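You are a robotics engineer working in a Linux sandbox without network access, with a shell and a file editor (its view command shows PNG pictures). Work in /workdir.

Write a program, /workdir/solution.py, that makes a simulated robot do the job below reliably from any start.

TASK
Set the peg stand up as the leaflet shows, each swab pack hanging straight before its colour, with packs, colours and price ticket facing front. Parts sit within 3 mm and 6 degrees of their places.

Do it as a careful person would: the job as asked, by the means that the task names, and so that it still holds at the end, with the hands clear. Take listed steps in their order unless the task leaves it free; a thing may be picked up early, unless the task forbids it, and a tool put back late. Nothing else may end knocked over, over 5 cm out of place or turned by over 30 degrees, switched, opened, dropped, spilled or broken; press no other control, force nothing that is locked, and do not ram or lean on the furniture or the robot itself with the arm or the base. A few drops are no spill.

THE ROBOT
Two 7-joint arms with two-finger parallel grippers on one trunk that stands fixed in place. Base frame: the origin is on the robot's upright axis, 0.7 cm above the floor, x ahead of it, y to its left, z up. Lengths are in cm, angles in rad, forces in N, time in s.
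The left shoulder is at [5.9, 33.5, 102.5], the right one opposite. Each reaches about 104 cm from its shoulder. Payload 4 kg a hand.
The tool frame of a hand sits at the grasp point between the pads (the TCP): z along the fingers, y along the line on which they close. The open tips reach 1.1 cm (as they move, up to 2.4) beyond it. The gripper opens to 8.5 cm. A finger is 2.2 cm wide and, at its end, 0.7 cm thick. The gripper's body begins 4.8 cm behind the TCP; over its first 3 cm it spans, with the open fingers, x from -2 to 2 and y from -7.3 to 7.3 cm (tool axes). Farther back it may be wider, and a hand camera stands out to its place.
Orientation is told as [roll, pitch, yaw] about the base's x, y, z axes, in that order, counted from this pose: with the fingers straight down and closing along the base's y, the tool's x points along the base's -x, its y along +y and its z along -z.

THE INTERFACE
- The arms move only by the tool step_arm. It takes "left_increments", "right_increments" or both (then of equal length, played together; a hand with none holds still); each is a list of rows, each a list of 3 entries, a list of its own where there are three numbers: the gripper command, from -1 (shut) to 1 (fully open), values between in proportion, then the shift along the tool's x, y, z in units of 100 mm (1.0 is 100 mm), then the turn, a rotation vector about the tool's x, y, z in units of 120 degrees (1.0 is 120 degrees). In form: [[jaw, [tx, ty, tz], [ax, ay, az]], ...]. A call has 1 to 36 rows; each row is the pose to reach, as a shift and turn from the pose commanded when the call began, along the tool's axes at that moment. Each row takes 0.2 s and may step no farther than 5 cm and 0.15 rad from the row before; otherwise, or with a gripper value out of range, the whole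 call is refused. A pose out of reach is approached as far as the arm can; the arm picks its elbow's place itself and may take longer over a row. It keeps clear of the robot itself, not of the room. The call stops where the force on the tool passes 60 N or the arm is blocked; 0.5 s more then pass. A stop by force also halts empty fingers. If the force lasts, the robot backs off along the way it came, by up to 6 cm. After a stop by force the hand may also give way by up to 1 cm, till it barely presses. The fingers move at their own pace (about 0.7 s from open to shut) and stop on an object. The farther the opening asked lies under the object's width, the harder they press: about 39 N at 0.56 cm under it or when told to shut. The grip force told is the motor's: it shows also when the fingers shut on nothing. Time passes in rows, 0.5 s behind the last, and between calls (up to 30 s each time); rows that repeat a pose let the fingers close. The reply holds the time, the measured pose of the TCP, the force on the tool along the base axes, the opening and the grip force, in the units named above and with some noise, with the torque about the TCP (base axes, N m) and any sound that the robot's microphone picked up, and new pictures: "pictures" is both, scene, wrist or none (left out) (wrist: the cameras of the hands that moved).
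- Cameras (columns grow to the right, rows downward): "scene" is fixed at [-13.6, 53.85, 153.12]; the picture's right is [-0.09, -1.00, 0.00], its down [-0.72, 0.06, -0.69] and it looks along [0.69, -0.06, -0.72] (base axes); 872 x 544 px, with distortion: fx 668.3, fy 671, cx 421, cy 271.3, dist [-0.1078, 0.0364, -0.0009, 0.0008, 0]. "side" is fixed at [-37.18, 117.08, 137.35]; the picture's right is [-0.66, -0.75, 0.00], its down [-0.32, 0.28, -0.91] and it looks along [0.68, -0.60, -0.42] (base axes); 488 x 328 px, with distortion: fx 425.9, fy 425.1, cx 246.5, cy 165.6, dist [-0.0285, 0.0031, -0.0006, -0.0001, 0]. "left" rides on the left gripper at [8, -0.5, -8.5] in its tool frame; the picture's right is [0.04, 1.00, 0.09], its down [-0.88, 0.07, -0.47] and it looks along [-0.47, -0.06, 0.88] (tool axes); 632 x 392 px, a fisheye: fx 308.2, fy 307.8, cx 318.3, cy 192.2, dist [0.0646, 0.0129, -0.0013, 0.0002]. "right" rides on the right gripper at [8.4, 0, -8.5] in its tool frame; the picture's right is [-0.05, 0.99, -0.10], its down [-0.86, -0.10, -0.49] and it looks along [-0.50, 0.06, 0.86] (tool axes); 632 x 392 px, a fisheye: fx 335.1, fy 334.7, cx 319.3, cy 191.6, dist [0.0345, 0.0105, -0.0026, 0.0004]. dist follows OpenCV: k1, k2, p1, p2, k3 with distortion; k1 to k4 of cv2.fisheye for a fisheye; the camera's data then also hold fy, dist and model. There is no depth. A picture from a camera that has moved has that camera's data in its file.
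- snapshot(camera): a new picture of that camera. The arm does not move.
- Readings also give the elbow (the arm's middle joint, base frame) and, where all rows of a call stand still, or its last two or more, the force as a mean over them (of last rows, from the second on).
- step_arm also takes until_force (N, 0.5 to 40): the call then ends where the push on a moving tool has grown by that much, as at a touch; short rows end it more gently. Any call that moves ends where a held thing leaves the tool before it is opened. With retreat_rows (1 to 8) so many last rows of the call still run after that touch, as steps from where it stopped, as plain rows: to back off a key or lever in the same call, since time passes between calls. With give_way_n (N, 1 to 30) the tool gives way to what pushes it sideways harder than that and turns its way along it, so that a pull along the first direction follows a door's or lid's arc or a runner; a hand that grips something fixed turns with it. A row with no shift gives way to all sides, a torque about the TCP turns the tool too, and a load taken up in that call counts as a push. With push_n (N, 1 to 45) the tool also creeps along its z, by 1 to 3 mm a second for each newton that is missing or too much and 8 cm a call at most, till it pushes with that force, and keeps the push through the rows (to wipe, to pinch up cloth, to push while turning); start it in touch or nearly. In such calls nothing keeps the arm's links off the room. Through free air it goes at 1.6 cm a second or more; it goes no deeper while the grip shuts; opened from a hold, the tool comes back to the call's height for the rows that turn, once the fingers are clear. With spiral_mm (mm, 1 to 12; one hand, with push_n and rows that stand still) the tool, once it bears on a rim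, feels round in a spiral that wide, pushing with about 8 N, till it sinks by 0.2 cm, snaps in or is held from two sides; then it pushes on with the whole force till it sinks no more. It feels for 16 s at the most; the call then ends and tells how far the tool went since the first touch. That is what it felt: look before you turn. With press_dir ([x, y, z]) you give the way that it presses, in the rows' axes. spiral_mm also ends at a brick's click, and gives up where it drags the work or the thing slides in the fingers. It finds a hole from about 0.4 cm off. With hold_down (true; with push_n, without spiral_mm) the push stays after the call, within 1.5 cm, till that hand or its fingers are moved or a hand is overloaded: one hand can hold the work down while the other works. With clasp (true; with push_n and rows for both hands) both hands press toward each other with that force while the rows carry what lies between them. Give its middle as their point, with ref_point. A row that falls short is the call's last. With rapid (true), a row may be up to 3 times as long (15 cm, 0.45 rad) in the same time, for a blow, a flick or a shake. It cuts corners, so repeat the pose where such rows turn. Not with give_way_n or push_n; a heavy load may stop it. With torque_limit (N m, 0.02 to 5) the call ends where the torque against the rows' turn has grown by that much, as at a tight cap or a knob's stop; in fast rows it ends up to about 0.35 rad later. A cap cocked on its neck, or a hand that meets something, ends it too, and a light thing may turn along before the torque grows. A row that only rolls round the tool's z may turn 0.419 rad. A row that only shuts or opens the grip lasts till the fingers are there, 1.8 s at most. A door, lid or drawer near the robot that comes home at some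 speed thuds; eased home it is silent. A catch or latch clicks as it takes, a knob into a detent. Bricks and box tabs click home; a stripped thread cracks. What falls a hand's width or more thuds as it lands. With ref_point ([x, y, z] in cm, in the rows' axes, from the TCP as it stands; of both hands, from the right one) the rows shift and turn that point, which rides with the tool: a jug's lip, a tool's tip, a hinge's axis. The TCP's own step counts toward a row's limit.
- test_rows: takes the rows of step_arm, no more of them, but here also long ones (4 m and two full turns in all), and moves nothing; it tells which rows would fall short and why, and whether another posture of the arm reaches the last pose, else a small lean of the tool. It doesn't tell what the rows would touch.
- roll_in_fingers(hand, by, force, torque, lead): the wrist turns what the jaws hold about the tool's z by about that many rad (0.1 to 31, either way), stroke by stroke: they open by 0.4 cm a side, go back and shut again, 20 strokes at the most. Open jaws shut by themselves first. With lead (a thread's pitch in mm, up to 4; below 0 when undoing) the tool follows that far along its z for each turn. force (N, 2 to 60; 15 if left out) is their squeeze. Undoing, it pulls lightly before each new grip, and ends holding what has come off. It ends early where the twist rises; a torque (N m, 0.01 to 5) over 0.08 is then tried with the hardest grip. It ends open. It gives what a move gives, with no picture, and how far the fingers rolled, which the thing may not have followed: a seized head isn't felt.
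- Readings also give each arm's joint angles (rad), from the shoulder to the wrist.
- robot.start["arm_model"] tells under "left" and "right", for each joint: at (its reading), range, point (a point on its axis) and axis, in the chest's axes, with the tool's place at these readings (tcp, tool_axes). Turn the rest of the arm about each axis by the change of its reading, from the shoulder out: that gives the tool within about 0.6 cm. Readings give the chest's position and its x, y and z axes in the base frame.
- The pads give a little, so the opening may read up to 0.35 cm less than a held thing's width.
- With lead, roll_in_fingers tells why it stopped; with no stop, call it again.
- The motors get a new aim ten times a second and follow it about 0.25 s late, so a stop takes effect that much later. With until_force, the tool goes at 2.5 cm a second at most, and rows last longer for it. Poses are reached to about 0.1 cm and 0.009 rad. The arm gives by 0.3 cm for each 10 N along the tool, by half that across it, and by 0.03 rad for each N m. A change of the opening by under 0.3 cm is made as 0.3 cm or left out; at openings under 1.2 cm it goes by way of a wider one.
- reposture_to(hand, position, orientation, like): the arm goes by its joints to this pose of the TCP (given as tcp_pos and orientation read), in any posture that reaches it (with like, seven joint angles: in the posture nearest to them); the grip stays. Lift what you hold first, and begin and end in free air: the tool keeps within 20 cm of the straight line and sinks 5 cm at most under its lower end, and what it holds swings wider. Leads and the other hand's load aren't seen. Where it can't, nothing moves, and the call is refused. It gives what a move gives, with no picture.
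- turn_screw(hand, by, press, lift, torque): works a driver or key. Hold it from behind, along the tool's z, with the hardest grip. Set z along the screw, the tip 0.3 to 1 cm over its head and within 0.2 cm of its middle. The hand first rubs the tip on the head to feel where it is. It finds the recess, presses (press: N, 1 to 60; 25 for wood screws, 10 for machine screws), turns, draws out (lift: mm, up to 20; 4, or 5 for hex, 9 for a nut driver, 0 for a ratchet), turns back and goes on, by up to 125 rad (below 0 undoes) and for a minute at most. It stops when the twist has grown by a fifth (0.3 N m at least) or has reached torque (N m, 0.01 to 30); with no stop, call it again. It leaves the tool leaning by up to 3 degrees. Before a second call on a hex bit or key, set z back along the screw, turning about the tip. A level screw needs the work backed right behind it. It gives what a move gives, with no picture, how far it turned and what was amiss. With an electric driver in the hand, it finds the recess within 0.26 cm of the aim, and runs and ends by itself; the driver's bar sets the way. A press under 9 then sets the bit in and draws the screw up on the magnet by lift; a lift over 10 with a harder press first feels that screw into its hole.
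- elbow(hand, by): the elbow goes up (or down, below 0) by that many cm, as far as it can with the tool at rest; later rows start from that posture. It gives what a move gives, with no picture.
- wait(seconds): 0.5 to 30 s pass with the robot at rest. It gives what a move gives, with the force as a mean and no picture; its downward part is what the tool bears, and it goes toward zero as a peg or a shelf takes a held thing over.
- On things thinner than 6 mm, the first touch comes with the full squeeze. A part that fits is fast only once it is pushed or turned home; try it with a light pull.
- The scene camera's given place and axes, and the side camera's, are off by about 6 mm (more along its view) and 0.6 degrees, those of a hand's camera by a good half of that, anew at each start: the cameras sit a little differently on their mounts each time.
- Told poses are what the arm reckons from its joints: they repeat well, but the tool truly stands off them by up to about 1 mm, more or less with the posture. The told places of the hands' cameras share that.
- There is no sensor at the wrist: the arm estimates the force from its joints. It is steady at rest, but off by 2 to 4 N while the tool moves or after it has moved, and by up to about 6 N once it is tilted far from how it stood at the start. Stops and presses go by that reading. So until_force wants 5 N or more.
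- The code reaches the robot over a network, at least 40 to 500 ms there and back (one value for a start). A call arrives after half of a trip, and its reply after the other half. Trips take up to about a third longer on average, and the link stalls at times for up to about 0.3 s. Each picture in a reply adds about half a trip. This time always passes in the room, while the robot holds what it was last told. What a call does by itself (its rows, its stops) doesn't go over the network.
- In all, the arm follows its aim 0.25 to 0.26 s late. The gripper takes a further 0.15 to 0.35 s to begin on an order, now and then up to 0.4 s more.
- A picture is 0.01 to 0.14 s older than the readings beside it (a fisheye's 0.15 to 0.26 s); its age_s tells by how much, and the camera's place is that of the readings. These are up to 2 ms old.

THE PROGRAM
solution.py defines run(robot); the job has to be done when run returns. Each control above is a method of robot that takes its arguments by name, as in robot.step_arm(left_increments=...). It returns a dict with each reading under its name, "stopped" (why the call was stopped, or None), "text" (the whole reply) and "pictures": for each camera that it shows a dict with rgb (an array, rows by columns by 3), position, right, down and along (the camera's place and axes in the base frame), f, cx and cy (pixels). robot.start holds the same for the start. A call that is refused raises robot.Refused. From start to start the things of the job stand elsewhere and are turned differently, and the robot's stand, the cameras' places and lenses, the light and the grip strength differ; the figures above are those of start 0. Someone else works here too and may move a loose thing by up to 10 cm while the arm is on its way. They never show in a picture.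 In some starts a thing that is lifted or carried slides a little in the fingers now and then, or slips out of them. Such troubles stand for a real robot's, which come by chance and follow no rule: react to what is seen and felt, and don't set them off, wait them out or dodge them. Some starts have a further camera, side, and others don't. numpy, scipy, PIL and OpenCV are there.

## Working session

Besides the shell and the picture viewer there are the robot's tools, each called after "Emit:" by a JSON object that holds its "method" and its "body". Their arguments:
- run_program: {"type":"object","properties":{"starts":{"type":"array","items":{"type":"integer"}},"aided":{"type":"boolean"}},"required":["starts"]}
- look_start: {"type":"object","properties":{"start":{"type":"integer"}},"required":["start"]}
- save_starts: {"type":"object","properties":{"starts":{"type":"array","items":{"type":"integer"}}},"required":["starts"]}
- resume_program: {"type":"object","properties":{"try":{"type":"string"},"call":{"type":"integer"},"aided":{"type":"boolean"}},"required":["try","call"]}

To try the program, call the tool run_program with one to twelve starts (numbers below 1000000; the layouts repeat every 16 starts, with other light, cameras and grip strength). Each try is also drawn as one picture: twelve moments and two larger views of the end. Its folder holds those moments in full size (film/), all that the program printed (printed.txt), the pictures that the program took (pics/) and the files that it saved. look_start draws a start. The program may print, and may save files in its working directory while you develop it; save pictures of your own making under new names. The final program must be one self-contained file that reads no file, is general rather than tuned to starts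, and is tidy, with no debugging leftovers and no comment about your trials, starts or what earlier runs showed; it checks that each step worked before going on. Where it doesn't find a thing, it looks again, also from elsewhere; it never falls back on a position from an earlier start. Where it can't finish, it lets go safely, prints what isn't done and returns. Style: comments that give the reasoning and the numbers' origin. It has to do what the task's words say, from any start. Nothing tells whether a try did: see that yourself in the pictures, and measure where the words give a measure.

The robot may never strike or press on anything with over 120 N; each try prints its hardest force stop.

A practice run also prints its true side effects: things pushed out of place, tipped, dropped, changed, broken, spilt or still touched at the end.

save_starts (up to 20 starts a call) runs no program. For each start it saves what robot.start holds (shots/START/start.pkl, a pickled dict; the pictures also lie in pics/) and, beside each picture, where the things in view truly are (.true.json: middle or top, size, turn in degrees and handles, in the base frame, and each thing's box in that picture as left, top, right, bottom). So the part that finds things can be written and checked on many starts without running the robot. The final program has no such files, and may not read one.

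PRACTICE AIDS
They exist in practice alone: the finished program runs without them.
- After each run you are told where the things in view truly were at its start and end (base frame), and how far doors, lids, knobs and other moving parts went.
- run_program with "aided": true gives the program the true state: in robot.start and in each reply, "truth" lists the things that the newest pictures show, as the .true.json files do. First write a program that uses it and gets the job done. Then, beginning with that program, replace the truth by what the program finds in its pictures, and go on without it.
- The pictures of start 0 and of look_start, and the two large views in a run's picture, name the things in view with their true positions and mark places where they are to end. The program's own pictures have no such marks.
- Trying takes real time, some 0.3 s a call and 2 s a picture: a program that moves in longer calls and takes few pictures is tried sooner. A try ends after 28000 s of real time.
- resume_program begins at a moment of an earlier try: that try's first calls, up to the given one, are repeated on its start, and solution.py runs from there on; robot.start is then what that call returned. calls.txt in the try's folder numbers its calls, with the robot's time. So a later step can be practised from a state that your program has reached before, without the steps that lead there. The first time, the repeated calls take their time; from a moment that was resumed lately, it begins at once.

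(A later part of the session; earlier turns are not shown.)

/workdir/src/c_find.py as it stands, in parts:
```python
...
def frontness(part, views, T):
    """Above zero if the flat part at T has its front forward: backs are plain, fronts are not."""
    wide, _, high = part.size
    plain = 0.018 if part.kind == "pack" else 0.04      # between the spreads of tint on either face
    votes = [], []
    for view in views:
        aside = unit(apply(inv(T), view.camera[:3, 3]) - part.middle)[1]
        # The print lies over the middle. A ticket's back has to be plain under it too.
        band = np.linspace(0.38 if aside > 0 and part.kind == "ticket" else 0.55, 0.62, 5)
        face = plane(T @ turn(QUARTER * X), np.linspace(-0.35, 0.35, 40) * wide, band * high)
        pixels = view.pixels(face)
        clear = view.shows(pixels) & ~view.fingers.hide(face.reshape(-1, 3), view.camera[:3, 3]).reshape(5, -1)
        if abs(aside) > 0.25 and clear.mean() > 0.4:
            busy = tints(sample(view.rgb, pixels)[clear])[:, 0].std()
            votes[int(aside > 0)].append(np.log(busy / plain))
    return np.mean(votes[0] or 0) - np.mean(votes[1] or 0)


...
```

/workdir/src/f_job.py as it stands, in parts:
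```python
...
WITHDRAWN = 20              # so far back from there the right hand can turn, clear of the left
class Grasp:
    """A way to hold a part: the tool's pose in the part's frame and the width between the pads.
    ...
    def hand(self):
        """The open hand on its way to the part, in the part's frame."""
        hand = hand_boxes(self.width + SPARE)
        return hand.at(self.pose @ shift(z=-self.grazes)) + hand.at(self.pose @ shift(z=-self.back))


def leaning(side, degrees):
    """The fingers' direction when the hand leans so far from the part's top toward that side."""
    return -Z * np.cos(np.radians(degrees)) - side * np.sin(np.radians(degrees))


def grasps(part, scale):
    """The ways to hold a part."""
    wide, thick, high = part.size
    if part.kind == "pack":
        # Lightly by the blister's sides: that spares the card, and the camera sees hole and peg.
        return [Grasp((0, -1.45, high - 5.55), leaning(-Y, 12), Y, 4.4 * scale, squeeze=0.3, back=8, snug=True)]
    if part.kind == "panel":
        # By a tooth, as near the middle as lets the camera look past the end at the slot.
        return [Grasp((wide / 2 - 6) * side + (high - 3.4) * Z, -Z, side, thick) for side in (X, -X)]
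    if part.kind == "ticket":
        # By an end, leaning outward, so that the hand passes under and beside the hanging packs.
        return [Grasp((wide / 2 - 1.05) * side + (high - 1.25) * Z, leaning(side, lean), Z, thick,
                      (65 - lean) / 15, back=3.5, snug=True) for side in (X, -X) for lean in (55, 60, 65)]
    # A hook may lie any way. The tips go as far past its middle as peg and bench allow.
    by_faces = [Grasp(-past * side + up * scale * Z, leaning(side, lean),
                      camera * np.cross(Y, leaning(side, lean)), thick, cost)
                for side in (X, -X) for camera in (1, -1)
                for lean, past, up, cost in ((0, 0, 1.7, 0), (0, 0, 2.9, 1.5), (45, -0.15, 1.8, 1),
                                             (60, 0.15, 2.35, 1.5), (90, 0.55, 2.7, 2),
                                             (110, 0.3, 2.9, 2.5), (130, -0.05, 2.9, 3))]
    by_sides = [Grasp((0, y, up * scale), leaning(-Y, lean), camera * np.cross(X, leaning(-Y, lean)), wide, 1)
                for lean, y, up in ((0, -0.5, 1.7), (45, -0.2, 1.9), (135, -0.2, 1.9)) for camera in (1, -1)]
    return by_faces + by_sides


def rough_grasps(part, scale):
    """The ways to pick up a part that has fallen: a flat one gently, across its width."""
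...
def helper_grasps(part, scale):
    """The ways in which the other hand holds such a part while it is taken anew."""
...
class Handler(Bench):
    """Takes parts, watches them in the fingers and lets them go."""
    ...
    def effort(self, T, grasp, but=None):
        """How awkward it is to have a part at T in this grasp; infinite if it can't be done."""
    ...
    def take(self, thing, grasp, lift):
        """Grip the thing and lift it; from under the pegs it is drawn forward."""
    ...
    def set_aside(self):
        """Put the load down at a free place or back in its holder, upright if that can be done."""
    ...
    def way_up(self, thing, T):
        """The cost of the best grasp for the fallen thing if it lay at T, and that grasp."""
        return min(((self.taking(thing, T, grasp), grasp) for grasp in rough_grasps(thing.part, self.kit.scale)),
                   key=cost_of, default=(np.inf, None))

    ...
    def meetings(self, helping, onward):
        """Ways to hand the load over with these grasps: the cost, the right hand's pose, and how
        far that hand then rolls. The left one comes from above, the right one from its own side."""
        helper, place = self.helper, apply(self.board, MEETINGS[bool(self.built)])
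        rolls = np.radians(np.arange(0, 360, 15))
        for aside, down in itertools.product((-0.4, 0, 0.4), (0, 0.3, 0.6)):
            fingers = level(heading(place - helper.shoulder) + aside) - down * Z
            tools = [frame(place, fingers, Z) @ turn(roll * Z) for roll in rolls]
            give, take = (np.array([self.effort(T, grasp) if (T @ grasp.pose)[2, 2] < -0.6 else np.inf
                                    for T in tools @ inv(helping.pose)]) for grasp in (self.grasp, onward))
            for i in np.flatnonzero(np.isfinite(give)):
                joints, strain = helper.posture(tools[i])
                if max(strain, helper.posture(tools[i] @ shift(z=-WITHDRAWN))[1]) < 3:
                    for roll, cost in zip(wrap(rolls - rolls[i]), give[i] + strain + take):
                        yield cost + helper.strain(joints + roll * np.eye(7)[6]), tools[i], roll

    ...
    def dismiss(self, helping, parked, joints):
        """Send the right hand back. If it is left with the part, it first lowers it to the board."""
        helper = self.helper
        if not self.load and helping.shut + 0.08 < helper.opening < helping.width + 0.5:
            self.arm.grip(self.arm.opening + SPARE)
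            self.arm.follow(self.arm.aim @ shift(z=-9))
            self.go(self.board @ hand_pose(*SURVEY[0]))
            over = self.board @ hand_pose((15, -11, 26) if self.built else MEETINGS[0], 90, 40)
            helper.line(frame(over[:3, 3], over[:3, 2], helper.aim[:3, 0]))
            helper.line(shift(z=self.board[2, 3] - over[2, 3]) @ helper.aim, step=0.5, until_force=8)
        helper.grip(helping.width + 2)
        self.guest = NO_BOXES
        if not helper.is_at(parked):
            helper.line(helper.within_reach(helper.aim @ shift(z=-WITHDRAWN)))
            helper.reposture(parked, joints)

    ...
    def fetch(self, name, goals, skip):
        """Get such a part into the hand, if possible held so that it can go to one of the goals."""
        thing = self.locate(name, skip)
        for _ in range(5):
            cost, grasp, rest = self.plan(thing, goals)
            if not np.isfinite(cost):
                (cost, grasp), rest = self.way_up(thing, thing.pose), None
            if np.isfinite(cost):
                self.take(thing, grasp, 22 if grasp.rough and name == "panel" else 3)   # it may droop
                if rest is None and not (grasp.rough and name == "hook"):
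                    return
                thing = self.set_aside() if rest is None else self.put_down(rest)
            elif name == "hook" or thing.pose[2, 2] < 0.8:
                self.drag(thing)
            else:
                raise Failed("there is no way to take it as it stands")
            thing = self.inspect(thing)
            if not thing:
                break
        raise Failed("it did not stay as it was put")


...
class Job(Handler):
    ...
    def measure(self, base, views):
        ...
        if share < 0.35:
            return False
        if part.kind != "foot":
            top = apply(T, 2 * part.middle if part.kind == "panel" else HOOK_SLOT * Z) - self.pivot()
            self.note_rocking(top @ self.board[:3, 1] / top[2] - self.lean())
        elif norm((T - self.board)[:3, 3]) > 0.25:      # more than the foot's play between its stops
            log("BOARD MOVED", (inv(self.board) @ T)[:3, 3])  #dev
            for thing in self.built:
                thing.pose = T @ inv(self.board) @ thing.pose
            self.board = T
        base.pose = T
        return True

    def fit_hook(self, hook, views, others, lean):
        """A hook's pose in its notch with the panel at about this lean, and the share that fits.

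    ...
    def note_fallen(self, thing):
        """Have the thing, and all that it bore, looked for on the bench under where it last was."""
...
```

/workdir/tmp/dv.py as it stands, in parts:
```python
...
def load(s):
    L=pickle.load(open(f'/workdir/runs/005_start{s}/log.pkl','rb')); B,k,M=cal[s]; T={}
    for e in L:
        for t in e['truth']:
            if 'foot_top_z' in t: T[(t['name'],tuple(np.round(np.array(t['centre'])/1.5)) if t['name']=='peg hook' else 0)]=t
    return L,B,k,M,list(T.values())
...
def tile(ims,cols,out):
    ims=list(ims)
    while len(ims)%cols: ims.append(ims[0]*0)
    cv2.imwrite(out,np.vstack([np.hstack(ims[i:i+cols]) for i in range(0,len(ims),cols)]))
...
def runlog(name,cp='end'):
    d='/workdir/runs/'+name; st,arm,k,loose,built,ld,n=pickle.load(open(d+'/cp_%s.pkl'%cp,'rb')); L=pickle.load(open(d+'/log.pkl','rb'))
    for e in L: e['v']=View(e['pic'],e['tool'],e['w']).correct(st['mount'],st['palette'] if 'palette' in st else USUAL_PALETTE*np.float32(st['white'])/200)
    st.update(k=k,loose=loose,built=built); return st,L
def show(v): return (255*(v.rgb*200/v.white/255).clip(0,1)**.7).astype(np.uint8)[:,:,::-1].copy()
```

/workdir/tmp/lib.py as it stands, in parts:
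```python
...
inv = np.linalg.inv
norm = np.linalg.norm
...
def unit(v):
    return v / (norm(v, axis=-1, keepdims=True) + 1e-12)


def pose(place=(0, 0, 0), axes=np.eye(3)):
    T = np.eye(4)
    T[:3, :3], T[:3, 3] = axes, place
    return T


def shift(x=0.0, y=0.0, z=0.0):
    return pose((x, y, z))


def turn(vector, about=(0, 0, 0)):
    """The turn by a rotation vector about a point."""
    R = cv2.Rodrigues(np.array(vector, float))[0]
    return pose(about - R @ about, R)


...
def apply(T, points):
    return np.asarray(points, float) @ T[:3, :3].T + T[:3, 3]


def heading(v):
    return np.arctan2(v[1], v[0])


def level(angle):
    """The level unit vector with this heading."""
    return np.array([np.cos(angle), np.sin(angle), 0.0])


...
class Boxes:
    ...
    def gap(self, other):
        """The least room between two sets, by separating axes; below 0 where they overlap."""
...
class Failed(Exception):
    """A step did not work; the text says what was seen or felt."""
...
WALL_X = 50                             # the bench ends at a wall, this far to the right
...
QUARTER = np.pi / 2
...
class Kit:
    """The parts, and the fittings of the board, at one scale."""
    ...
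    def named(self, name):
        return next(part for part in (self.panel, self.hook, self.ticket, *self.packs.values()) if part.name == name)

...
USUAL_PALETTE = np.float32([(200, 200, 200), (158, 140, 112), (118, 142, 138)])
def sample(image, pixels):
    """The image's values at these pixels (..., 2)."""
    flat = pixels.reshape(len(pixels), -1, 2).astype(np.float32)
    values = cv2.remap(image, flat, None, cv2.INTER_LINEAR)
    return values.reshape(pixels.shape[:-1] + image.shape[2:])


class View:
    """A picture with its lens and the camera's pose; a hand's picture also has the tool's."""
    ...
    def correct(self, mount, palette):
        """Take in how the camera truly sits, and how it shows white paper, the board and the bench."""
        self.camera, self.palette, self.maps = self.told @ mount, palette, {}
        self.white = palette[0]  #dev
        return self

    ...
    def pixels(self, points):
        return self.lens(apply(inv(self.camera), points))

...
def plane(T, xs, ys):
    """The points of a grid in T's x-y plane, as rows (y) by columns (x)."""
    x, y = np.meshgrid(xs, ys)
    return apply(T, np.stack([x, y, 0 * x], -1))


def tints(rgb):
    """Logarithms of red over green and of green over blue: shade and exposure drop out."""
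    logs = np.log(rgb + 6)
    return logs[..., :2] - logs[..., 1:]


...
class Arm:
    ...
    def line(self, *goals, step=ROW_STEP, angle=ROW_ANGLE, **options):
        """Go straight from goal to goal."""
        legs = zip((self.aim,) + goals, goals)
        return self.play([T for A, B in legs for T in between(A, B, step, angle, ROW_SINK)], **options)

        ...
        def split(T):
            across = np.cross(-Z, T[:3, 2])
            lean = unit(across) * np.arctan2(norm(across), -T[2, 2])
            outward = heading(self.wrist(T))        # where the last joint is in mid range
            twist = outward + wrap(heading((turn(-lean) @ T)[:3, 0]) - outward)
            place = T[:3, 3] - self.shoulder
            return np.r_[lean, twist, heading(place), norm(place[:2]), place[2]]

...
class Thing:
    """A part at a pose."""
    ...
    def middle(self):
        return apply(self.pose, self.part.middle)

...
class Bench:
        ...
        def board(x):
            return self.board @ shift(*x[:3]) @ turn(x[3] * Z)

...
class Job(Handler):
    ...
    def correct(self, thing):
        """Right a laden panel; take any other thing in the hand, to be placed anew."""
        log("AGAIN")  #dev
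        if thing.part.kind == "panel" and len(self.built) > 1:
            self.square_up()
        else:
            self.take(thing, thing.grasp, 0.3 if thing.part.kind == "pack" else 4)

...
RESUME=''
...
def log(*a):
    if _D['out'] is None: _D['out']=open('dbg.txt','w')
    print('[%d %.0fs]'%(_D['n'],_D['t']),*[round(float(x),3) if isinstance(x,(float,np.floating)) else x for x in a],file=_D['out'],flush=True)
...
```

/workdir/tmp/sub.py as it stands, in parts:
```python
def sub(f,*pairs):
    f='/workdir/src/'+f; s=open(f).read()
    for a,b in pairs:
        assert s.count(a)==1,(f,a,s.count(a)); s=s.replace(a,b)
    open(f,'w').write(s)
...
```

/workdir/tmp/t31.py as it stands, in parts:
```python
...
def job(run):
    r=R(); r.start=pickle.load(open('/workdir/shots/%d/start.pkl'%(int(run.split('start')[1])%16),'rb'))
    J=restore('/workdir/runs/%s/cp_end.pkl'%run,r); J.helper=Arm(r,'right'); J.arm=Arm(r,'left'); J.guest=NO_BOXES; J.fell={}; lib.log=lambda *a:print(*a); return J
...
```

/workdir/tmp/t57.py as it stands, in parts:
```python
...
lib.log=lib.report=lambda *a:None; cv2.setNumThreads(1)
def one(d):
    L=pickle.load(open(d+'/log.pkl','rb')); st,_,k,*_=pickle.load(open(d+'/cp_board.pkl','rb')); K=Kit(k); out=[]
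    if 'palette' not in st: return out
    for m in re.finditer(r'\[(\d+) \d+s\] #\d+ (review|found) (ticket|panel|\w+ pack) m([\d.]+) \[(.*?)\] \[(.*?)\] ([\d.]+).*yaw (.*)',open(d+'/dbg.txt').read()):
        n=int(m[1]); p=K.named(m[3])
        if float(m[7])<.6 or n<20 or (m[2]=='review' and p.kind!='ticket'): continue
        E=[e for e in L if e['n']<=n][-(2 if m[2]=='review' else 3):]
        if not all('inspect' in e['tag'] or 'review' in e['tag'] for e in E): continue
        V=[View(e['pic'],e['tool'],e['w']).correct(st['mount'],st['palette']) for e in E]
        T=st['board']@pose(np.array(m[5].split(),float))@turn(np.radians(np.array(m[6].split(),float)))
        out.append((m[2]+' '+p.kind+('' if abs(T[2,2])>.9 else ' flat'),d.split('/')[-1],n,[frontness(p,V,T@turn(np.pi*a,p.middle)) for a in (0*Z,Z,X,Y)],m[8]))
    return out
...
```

```bash
cd /workdir/tmp && sed -i "s|^def one(d):|def one(d):\n    if not glob.glob(d+'/log.pkl') or not glob.glob(d+'/cp_board.pkl'): return []|" t57.py && python t57.py
```

```text
found pack 81 med [ 1.1 -1.1 -1.5  1.5] max [ 2.68  0.08 -0.84  2.67]
     ('027_start34', 183) [-0.08  0.08 -1.19  1.19] -44/-44.0 tilt 0/0
     ('031_start304', 191) [ 0.2  -0.2  -1.21  1.21] -49/-49.0 tilt 1/0
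     ('027_start28', 197) [ 0.24 -0.24 -1.17  1.17] -50/-50.0 tilt 1/0
     ('031_start308', 195) [ 0.24 -0.24 -0.9   0.9 ] -48/-48.0 tilt 0/0
found pack flat 16 med [ 1.17 -1.17 -0.67  0.67] max [ 1.53 -0.57 -0.31  1.22]
     ('027_start216', 226) [ 0.57 -0.57 -0.31  0.31] -42/-42.0 tilt 115/115
     ('027_start34', 342) [ 0.74 -0.74 -0.53  0.53] -45/-45.0 tilt 91/90
     ('027_start34', 249) [ 0.91 -0.91 -0.69  0.69] -45/-45.0 tilt 89/90
     ('027_start34', 241) [ 0.96 -0.96 -0.57  0.57] -45/-45.0 tilt 90/90
found panel 28 med [ 4.35 -4.35 -4.26  4.26] max [ 4.99 -2.33 -2.44  5.13]
     ('031_start295', 37) [ 2.33 -2.33 -2.44  2.44] 136/136.0 tilt 0/0
     ('030_start98', 37) [ 2.83 -2.83 -2.89  2.89] 136/136.0 tilt 0/0
     ('027_start216', 38) [ 2.84 -2.84 -2.91  2.91] 142/142.0 tilt 0/0
     ('030_start216', 38) [ 2.84 -2.84 -2.92  2.92] 142/142.0 tilt 0/0
found ticket 32 med [ 2.86 -2.83 -2.86  1.75] max [3.58 0.4  0.81 2.8 ]
     ('031_start301', 615) [-2.2   0.15  0.81 -2.44] -45/-45.0 tilt 1/0
     ('031_start301', 601) [-1.77  0.22  0.42 -1.87] -45/-45.0 tilt 0/0
     ('031_start301', 634) [-1.6   0.4   0.73 -1.12] -45/-45.0 tilt 0/0
     ('031_start295', 307) [0. 0. 0. 0.] -44/136.0 tilt 0/0
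found ticket flat 13 med [ 1.54 -1.45 -1.45 -0.44] max [ 1.84 -0.65 -0.71  1.84]
     ('031_start301', 307) [ 0.66 -0.65 -0.71  0.66] 158/158.0 tilt 90/90
     ('031_start300', 336) [ 0.85 -1.18 -1.18 -0.44] -49/-50.0 tilt 94/90
     ('031_start302', 369) [ 1.11 -1.08 -1.17  1.11] 110/111.0 tilt 91/90
     ('031_start302', 354) [ 1.25 -1.31 -1.2   1.25] 108/108.0 tilt 92/90
     ('031_start302', 323) [ 1.47 -1.36 -1.36 -1.31] -41/-41.0 tilt 92/90
     ('031_start302', 336) [ 1.54 -1.45 -1.45 -0.56] -41/-41.0 tilt 90/90
     ('031_start300', 348) [ 1.54 -1.41 -1.41 -1.39] -50/-50.0 tilt 90/90
     ('031_start300', 432) [ 1.63 -1.76 -1.54  1.63] -71/109.0 tilt 79/101
     ('031_start301', 301) [ 1.63 -1.58 -1.7   1.63] 158/158.0 tilt 88/90
     ('031_start302', 393) [ 1.66 -1.53 -1.53 -1.05] -84/-84.0 tilt 90/90
     ('031_start302', 437) [ 1.74 -1.61 -1.61 -0.81] -69/-69.0 tilt 91/90
     ('031_start302', 387) [ 1.82 -1.54 -1.54 -1.31] -84/-84.0 tilt 90/90
     ('031_start300', 419) [ 1.84 -1.99 -1.78  1.84] -72/108.0 tilt 80/100
review ticket 26 med [ 1.36 -1.29 -1.29  0.23] max [1.68 1.92 1.92 0.95]
     ('031_start295', 337) [-2.48  1.92  1.92 -2.08] -43/136.0 tilt 2/0
     ('031_start300', 486) [-2.12  0.3   0.3  -0.3 ] -50/130.0 tilt 1/180
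     ('027_start213', 364) [ 1.12 -1.05 -1.05 -0.02] -50/-51.0 tilt 1/2
     ('030_start25', 369) [ 1.15 -1.08 -1.08  0.23] -41/-40.0 tilt 2/0
```

```bash
cd /workdir/tmp && cat > t58.py <<'E'
from dv import *
import re
ims=[]
for run,n0 in (('027_start34',183),('031_start304',191),('027_start28',197),('031_start308',195),('030_start98',None),('030_start206',None),('027_start216',226),('027_start34',342)):
    st,L=runlog(run,'board'); K=Kit(st['k'])
    for m in re.finditer(r'\[(\d+) \d+s\] #\d+ (found) (\w+ pack) m([\d.]+) \[(.*?)\] \[(.*?)\]',open('/workdir/runs/'+run+'/dbg.txt').read()):
        n=int(m[1]); p=K.named(m[3])
        if n==n0 or n0 is None and n>170 and float(m[4])>.4:
            T=st['board']@pose(np.array(m[5].split(),float))@turn(np.radians(np.array(m[6].split(),float)))
            for e in [e for e in L if e['n']<=n][-3::2]:
                v=e['v']; aside=unit(apply(inv(T), v.camera[:3, 3]) - p.middle)[1]
                im=sample(show(v),v.pixels(plane(T@turn(QUARTER*X),np.linspace(-.6,.6,180)*p.size[0],np.linspace(1,0,300)*p.size[2]))).copy()
                cv2.putText(im,'%.2f'%aside,(3,14),0,.5,(0,255,255)); ims.append(im)
            break
tile(ims,8,'a.jpg')
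E
python t58.py
```

```text
(no output)
```

View /workdir/tmp/a.jpg

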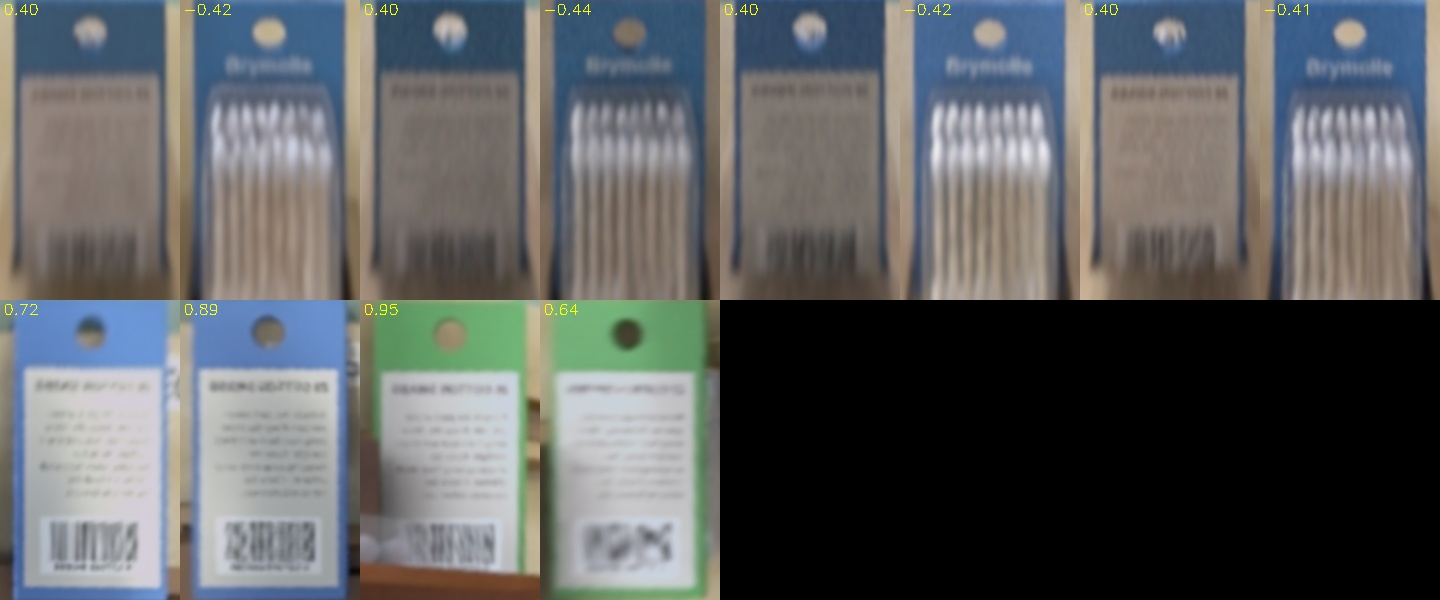

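```bash
cd /workdir/tmp && cat > t59.py <<'E'
from dv import *
import glob,re,multiprocessing as mp,lib
lib.log=lib.report=lambda *a:None; cv2.setNumThreads(1)
OPT=[(.55,.68,.35),(.35,.7,.35),(.35,.7,.3),(.38,.68,.3),(.38,.72,.3)]
def one(d):
    if not glob.glob(d+'/log.pkl') or not glob.glob(d+'/cp_board.pkl'): return []
    L=pickle.load(open(d+'/log.pkl','rb')); st,_,k,*_=pickle.load(open(d+'/cp_board.pkl','rb')); K=Kit(k); out=[]
    for m in re.finditer(r'\[(\d+) \d+s\] #\d+ (found) (\w+ pack) m([\d.]+) \[(.*?)\] \[(.*?)\] ([\d.]+).*ERR \[(.*?)\]',open(d+'/dbg.txt').read()):
        n=int(m[1]); p=K.named(m[3])
        if float(m[7])<.5 or n<20 or norm(np.array(m[8].split(),float))>.6: continue
        T=st['board']@pose(np.array(m[5].split(),float))@turn(np.radians(np.array(m[6].split(),float)))
        for e in [e for e in L if e['n']<=n][-3:]:
            if 'inspect' not in e['tag']: continue
            v=View(e['pic'],e['tool'],e['w']).correct(st['mount'],USUAL_PALETTE); aside=unit(apply(inv(T), v.camera[:3, 3]) - p.middle)[1]
            if abs(aside)<.25: continue
            o=[]
            for a,b,w in OPT:
                t=tints(sample(v.rgb,v.pixels(plane(T@turn(QUARTER*X),np.linspace(-w,w,40)*p.size[0],np.linspace(a,b,8)*p.size[2])))).reshape(-1,2); o+=[t[:,0].std(),t.sum(1).std()]
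            out.append(((aside>0,abs(T[2,2])>.9),o))
    return out
with mp.Pool(2) as p: R=sum(p.map(one,sorted(glob.glob('/workdir/runs/03*')+glob.glob('/workdir/runs/02[0-9]_*')+glob.glob('/workdir/runs/01[5-9]_*'))),[])
for tag in sorted({r[0] for r in R}):
    A=np.array([r[1] for r in R if r[0]==tag]); print('back' if tag[0] else 'front','standing' if tag[1] else 'flat',len(A)); print((1000*np.quantile(A,(0,.05,.5,.95,1),axis=0)).round())
E
python t59.py
```

```text
multiprocessing.pool.RemoteTraceback: 
"""
Traceback (most recent call last):
  File "/workdir/tmp/t59.py", line 7, in one
    L=pickle.load(open(d+'/log.pkl','rb')); st,_,k,*_=pickle.load(open(d+'/cp_board.pkl','rb')); K=Kit(k); out=[]
                                                      ~~~~~~~~~~~^^^^^^^^^^^^^^^^^^^^^^^^^^^^^^
EOFError: Ran out of input
"""

The above exception was the direct cause of the following exception:

Traceback (most recent call last):
  File "/workdir/tmp/t59.py", line 21, in <module>
    with mp.Pool(2) as p: R=sum(p.map(one,sorted(glob.glob('/workdir/runs/03*')+glob.glob('/workdir/runs/02[0-9]_*')+glob.glob('/workdir/runs/01[5-9]_*'))),[])
                                ~~~~~^^^^^^^^^^^^^^^^^^^^^^^^^^^^^^^^^^^^^^^^^^^^^^^^^^^^^^^^^^^^^^^^^^^^^^^^^^^^^^^^^^^^^^^^^^^^^^^^^^^^^^^^^^^^^^^^^^^^^^
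EOFError: Ran out of input
```

```bash
cd /workdir/tmp && find ../runs -name 'cp_*.pkl' -size 0 -delete; python t59.py 2>&1 | tail -30
```

```text
front flat 2
[[123.  36. 147.  82. 144.  80. 107.  48. 201.  77.]
 [124.  36. 149.  88. 145.  85. 108.  54. 201.  82.]
 [135.  38. 163. 133. 151. 133. 114. 108. 204. 131.]
 [145.  40. 177. 178. 156. 180. 120. 162. 206. 179.]
 [146.  40. 179. 183. 157. 186. 121. 168. 206. 185.]]
front standing 122
[[ 28.   7.  59.  80.  58.  80.  43.  50.  74.  52.]
 [ 42.  12.  76.  91.  74.  92.  50.  60.  97.  61.]
 [ 98. 114. 128. 205. 125. 202.  95. 146. 156. 242.]
 [150. 275. 160. 307. 158. 301. 136. 237. 193. 391.]
 [179. 322. 181. 393. 179. 381. 152. 279. 215. 485.]]
back flat 78
[[ 2.  4.  3.  5.  2.  4.  3.  4.  3.  4.]
 [ 3.  5.  4.  7.  4.  6.  4.  5.  4.  6.]
 [ 6.  9.  7. 13.  7. 13.  6. 11.  7. 13.]
 [20. 37. 22. 43. 21. 42. 20. 40. 19. 39.]
 [29. 46. 40. 64. 41. 64. 38. 60. 39. 60.]]
back standing 122
[[ 3.  6.  3.  6.  3.  6.  3.  6.  3.  7.]
 [ 4.  7.  5.  8.  5.  8.  4.  7.  6.  9.]
 [ 8. 11.  8. 12.  8. 11.  8. 11. 10. 14.]
 [13. 18. 13. 20. 13. 19. 12. 18. 20. 32.]
 [14. 36. 24. 56. 24. 53. 16. 52. 67. 51.]]
```

```bash
cd /workdir/tmp && python - <<'E'
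from sub import *
sub('../src/c_find.py',
("""    plain = 0.018 if part.kind == "pack" else 0.04      # between the spreads of tint on either face
""","""    plain = 0.04            # the tint spreads by about 0.01 on a back and 0.15 on a front
"""),
("""        # The print lies over the middle. A ticket's back has to be plain under it too.
        band = np.linspace(0.38 if aside > 0 and part.kind == "ticket" else 0.55, 0.62, 5)
        face = plane(T @ turn(QUARTER * X), np.linspace(-0.35, 0.35, 40) * wide, band * high)
""","""        # A ticket's print lies over its middle; its back has to be plain under that too.
        band = (0.38 if aside > 0 else 0.55, 0.62) if part.kind == "ticket" else (0.35, 0.7)
        face = plane(T @ turn(QUARTER * X), np.linspace(-0.33, 0.33, 40) * wide, np.linspace(*band, 8) * high)
"""),(".reshape(5, -1)",".reshape(8, -1)"))
sub('../src/f_job.py',
("""    if part.kind == "ticket":
        return [Grasp((x, -side * thick / 2, high / 2), -side * Y, camera * X, high, 0.5 * (x == 0), squeeze=0.55, grazes=0.35, rough=True)
                for x in (-3.5, 0, 3.5) for side in (1, -1) for camera in (1, -1)]
""","""    if part.kind == "ticket":
        # By its edges if it lies. It may also have landed on an edge, either way up.
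        lying = [Grasp((x, -side * thick / 2, high / 2), -side * Y, camera * X, high, 0.5 * (x == 0), squeeze=0.55, grazes=0.35, rough=True)
                 for x in (-3.5, 0, 3.5) for side in (1, -1) for camera in (1, -1)]
        return lying + [Grasp((wide / 2 - 1.6) * side + part.middle + 0.4 * up * Z, leaning(side, lean) * (1, 1, up), camera * side, thick, rough=True)
                        for up in (1, -1) for side in (X, -X) for lean in (0, 25, 45) for camera in (1, -1)]
"""),
("""            elif name == "hook" or thing.pose[2, 2] < 0.8:""","""            elif name in ("hook", "ticket") or thing.pose[2, 2] < 0.8:"""),
("""        for aside, down in itertools.product((-0.4, 0, 0.4), (0, 0.3, 0.6)):
            fingers = level(heading(place - helper.shoulder) + aside) - down * Z
""","""        for aside, down in itertools.product((-0.4, 0, 0.2, 0.4), (0, 0.3, 0.6)):
            fingers = unit(level(heading(place - helper.shoulder) + aside) - down * Z)
            if apply(inv(self.board), place - (helper.hand + WITHDRAWN) * fingers)[0] > WALL_X - 12:
                continue                    # wrist and elbow would come too near the wall
"""),
("""            helper.line(shift(z=self.board[2, 3] - over[2, 3]) @ helper.aim, step=0.5, until_force=8)
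""","""            helper.line(shift(z=self.board[2, 3] - over[2, 3]) @ helper.aim, step=0.5, until_force=8)
        if not self.load:
            self.note_fallen(Thing(self.loose.pop().part, helper.tool @ inv(helping.pose)))
"""),
("""                thing.pose = T
                if part.kind == "panel":
                    self.stripes""","""                thing.pose = T
                if base.part.kind == "foot" and frontness(part, views, T) < 0:
                    self.take(thing, thing.grasp, 4)
                    self.set_aside()
                    raise Failed("it stood the wrong way round")
                if part.kind == "panel":
                    self.stripes"""))
E
cd .. && sh mk.sh && cd tmp && cat > t60.py <<'E'
from t31 import *
def best(J,p,goal):
    k=J.kit.scale; on=[(g.cost+J.effort(goal,g),g) for g in grasps(p,k)]
    return min([c+m[0] for c,g in on if np.isfinite(c) for h in helper_grasps(p,k) if h.hand().gap(J.grasp.hand()+g.hand())>.4 for m in J.meetings(h,g)]+[99])
def one(run):
    J=job(run); lib.log=lambda *a:None; k=J.kit.scale; J.loose=[]; tk=J.built.pop(); p=J.kit.ticket; t=time.time(); out=[]; o2=[]
    G=rough_grasps(p,k)
    for f in G[:12:3]+G[12::2]: J.grasp=f; out.append(best(J,p,tk.pose))
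    for y in (-7.4,-6.9):
      for fl in (0,1):
        th=Thing(p,J.board@shift(0,y)@turn(fl*np.pi*X,p.middle)); o2.append(J.way_up(th,th.pose)[0])
    pk=J.built.pop(); o3=[]
    for f in rough_grasps(pk.part,k)[32:100:5]: J.grasp=f; o3.append(best(J,pk.part,pk.pose))
    return run,apply(inv(J.board),J.helper.shoulder).round(),np.array(out).round(),np.array(o2).round(),np.array(o3).round(),round(time.time()-t)
import multiprocessing as mp
with mp.Pool(2) as P:
    for r in P.imap(one,['031_start%d'%s for s in (295,297,300,302,303,304)]): print(*r)
E
python t60.py
```

```text
031_start295 [ 26. -88.  30.] [ 3.  3.  4.  4.  4.  4.  4.  3.  3.  3.  5.  6. 99.  4.  5. 99.] [ 1.  1. inf inf] [1. 1. 1. 1. 1. 1. 1. 2. 1. 1. 1. 1. 1. 2.] 39
031_start297 [ 25. -92.  29.] [ 3.  3.  4.  4.  4.  4.  4.  4.  3.  3.  5.  6. 99.  5.  6. 99.] [ 1.  1. inf inf] [1. 1. 1. 1. 1. 1. 1. 2. 1. 1. 1. 1. 1. 2.] 37
031_start300 [ 28. -86.  30.] [ 4.  4.  4.  5.  4.  4.  4.  4.  4.  3.  5.  6. 99.  5.  6. 99.] [ 1.  1. inf inf] [1. 1. 1. 1. 1. 1. 1. 2. 1. 1. 1. 1. 1. 2.] 26
031_start302 [ 27. -88.  30.] [ 3.  3.  4.  4.  4.  3.  3.  3.  3.  3.  4.  5. 99.  4.  5. 99.] [ 2.  2. inf inf] [1. 1. 1. 1. 1. 1. 1. 2. 1. 1. 1. 1. 1. 2.] 34
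031_start303 [ 26. -91.  29.] [ 3.  3.  4.  4.  4.  3.  3.  3.  3.  3.  5.  5. 99.  4.  5. 99.] [ 1.  1. inf inf] [1. 1. 1. 1. 1. 1. 1. 2. 1. 1. 1. 1. 1. 2.] 34
031_start304 [ 27. -86.  30.] [ 3.  3.  4.  4.  4.  4.  4.  3.  3.  3.  5.  6. 99.  4.  5. 99.] [ 2.  2. inf inf] [1. 1. 1. 1. 1. 1. 1. 2. 1. 1. 1. 1. 1. 2.] 25
```

```bash
cd /workdir/tmp && python - <<'E'
from sub import *
sub('../src/f_job.py',("""for up in (1, -1) for side in (X, -X) for lean in (0, 25, 45) for camera in (1, -1)]""","""for up, lean in ((1, 25), (1, 45), (-1, 0), (-1, 25)) for side in (X, -X) for camera in (1, -1)]"""))
E
cat >> ../src/z_dev.py <<'E'
if 'flip' in RESUME:
    _loc=Handler.locate; _F=[1]
    def _floc(job,name,skip):
        t=_loc(job,name,skip)
        if name=='ticket' and _F and ('drop' in RESUME)!=t.standing:
            _F.pop(); t.pose=t.pose@turn(np.pi*(Z if t.standing else Y),t.part.middle); log('FLIPPED')
        return t
    Handler.locate=_floc
E
cd .. && cat mk.sh && sh mk.sh drop:ticket,flip && cat tmp/fin.py
```

```text
cd /workdir; cat src/a_geom.py src/b_models.py src/c_vision.py src/c_fit.py src/c_find.py src/d_arm.py src/e_bench.py src/f_job.py > tmp/all.py
(cat tmp/all.py; echo "RESUME='$1'"; cat src/z_dev.py) > tmp/lib.py; cp tmp/lib.py solution.py
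# fin.py glob : final true offsets from nominal (board axes, cm) + digest of the log
import sys,pickle,glob,re,numpy as np
np.set_printoptions(precision=2,suppress=True,linewidth=200)
for d in sorted(glob.glob('/workdir/runs/'+sys.argv[1])):
    st,_,k,*_=pickle.load(open(d+'/cp_end.pkl','rb')); B=st['board'].copy(); L=pickle.load(open(d+'/log.pkl','rb')); T={}
    k=next((t['size'][0]/74 for e in L for t in e['truth'] if 'board' in t['name']),k)
    for e in L:
        for t in e['truth']:
            if t['name']=='stand foot': B[:3,3]=np.array(t['centre'])-(0,0,1.3*k)
            x=((np.array(t['centre'])-B[:3,3])@B[:3,:3])
            if t['name']!='peg hook': T[t['name']]=t
            elif x[2]>15 and e is not None and 'review' in e['tag']: T['hook%d'%round(x[0]/6.3)]=t
    s=''
    for n,nom in (('back panel',(0,3.5,10.1)),('hook-1',(-6.6,1,18.1)),('hook0',(0,1,18.1)),('hook1',(6.6,1,18.1)),('blue swab pack',0),('green swab pack',0),('orange swab pack',0),('price ticket',(0,-4.8,3.3))):
        if n not in T: continue
        x=(np.array(T[n]['centre'])-B[:3,3])@B[:3,:3]; nom=nom or (6.6*np.clip(round(x[0]/6.3),-1,1),.24,12.57); o=x-np.array(nom)*k
        yaw=(T[n]['yaw']-np.degrees(np.arctan2(B[1,0],B[0,0]))+180)%360-180
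        s+=' %s'%n[:2]+('--' if abs(o).max()>3 else '(%.0f,%.0f,%.0f;y%.0f t%s)'%(*(o*10).round()+0,round(yaw)+0,T[n]['tilt']))
    txt=open(d+'/dbg.txt').read(); g=''
    for l in txt.split('\n'):
        w=l.split()[2:]
        if not w: continue
        if w[0]=='=====': g+=' '+w[1][:2]+':'
        elif w[0] in('blocked','entered'): g+=w[0][0]
        elif w[0]=='tap': g+='T%.1f'%float(w[1])
        elif w[0]=='thread': g+='t' if w[1]=='True' else 'x'
        elif w[0]=='AGAIN': g+='A'
        elif w[0]=='TROUBLE': g+='!'
        elif w[0]=='chosen' and w[3]!='None': g+='R'
    print(d.split('/')[-1],s,'\n     ',g)
```

Emit:
{"method": "run_program", "body": {"starts": [300,295,316], "aided": true}}

```text
start 300: the program ran to its end; ended at 688 s after 372 calls; force stops 0; side effects: none; picture: runs/032_start300/film.png
truly, at the start (base frame, cm): back panel middle [45.0, 67.6, 82.0], turned 130.0 degrees; peg hook middle [25.6, 59.4, 74.8], turned -104.0 degrees; blue swab pack middle [59.0, 24.9, 78.3], turned -50.0 degrees; peg hook middle [34.5, 52.5, 74.8], turned 91.0 degrees; green swab pack middle [71.5, 21.1, 78.3], turned -49.0 degrees; peg hook middle [38.0, 33.6, 73.1], turned -149.0 degrees; orange swab pack middle [69.9, 34.0, 78.3], turned -50.0 degrees; price ticket middle [39.5, 63.0, 74.9], turned 130.0 degrees; stand foot middle [53.4, 43.6, 74.2], turned -50.0 degrees; peg stand board middle [53.4, 43.6, 73.8], turned -50.0 degrees
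truly, at the end (base frame, cm): back panel middle [55.9, 45.8, 82.6], turned -50.0 degrees; peg hook middle [54.0, 44.2, 90.1], turned -50.0 degrees; blue swab pack middle [49.5, 48.5, 84.8], turned -50.0 degrees; peg hook middle [58.1, 39.4, 90.1], turned -50.0 degrees; green swab pack middle [53.5, 43.8, 84.8], turned -50.0 degrees; peg hook middle [50.0, 49.0, 90.1], turned -50.0 degrees; orange swab pack middle [57.5, 38.9, 84.8], turned -50.0 degrees; price ticket middle [49.9, 40.7, 76.0], turned -50.0 degrees; stand foot middle [53.4, 43.6, 74.2], turned -50.0 degrees; peg stand board middle [53.4, 43.6, 73.8], turned -50.0 degrees; peg stand leaflet middle [87.9, 45.3, 85.4], turned -52.0 degrees
ticket: the arm dropped it (dev)
The peg stand is set up.

start 295: the program ran to its end; ended at 733 s after 403 calls; force stops 0; side effects: none; picture: runs/032_start295/film.png
truly, at the start (base frame, cm): back panel middle [36.6, 71.6, 81.4], turned 136.0 degrees; peg hook middle [16.3, 59.8, 73.4], turned -179.0 degrees; blue swab pack middle [55.5, 30.2, 77.7], turned -44.0 degrees; peg hook middle [32.4, 48.6, 74.1], turned -53.0 degrees; green swab pack middle [68.4, 27.9, 77.7], turned -44.0 degrees; peg hook middle [23.2, 77.8, 72.4], turned -111.0 degrees; orange swab pack middle [65.4, 40.7, 77.7], turned -44.0 degrees; price ticket middle [31.6, 66.4, 74.2], turned 136.0 degrees; stand foot middle [47.7, 48.5, 73.5], turned -44.0 degrees; peg stand board middle [47.7, 48.5, 73.1], turned -44.0 degrees
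truly, at the end (base frame, cm): back panel middle [49.9, 50.9, 82.0], turned -44.0 degrees; peg hook middle [52.8, 44.8, 89.5], turned -44.0 degrees; blue swab pack middle [43.4, 53.1, 84.2], turned -44.0 degrees; peg hook middle [48.3, 49.1, 89.5], turned -44.0 degrees; green swab pack middle [47.9, 48.7, 84.2], turned -43.0 degrees; peg hook middle [43.7, 53.5, 89.5], turned -44.0 degrees; orange swab pack middle [52.5, 44.4, 84.2], turned -43.0 degrees; price ticket middle [44.6, 45.2, 75.4], turned -43.0 degrees; stand foot middle [47.7, 48.5, 73.5], turned -44.0 degrees; peg stand board middle [47.7, 48.5, 73.1], turned -44.0 degrees; peg stand leaflet middle [81.4, 58.4, 84.7], turned -43.0 degrees
ticket: the arm dropped it (dev)
The peg stand is set up.

start 316: the program ran to its end; ended at 1332 s after 676 calls; force stops 0; side effects: none; picture: runs/032_start316/film.png
truly, at the start (base frame, cm): back panel middle [45.0, 67.6, 82.0], turned 130.0 degrees; peg hook middle [25.6, 59.4, 74.8], turned -104.0 degrees; blue swab pack middle [59.0, 24.9, 78.3], turned -50.0 degrees; peg hook middle [34.5, 52.5, 74.8], turned 91.0 degrees; green swab pack middle [71.5, 21.1, 78.3], turned -49.0 degrees; peg hook middle [38.0, 33.6, 73.1], turned -149.0 degrees; orange swab pack middle [69.9, 34.0, 78.3], turned -50.0 degrees; price ticket middle [39.5, 63.0, 74.9], turned 130.0 degrees; stand foot middle [53.4, 43.6, 74.2], turned -50.0 degrees; peg stand board middle [53.4, 43.6, 73.8], turned -50.0 degrees
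truly, at the end (base frame, cm): back panel middle [55.8, 45.7, 82.6], turned -50.0 degrees; peg hook middle [54.0, 44.1, 90.1], turned -50.0 degrees; blue swab pack middle [49.4, 48.5, 84.8], turned -50.0 degrees; peg hook middle [58.0, 39.4, 90.1], turned -50.0 degrees; green swab pack middle [53.5, 43.7, 84.8], turned -50.0 degrees; peg hook middle [49.9, 48.9, 90.1], turned -50.0 degrees; orange swab pack middle [57.5, 38.9, 84.8], turned -50.0 degrees; price ticket middle [49.8, 40.7, 76.0], turned -50.0 degrees; stand foot middle [53.3, 43.6, 74.2], turned -50.0 degrees; peg stand board middle [53.3, 43.6, 73.8], turned -50.0 degrees; peg stand leaflet middle [87.9, 45.3, 85.4], turned -52.0 degrees
ticket: the arm dropped it (dev)
ticket: it did not lift freely
ticket: it did not lift freely
ticket: the arm stopped in row 4 (right hand): the held thing left the tool; the commanded pose is now the measured one
ticket: the arm stopped in row 5 (left hand): the held thing left the tool; the commanded pose is now the measured one
orange pack: it is no longer where it was seen
ticket: the arm stopped in row 15 (left hand): the held thing left the tool; the commanded pose is now the measured one
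The peg stand is set up.
```

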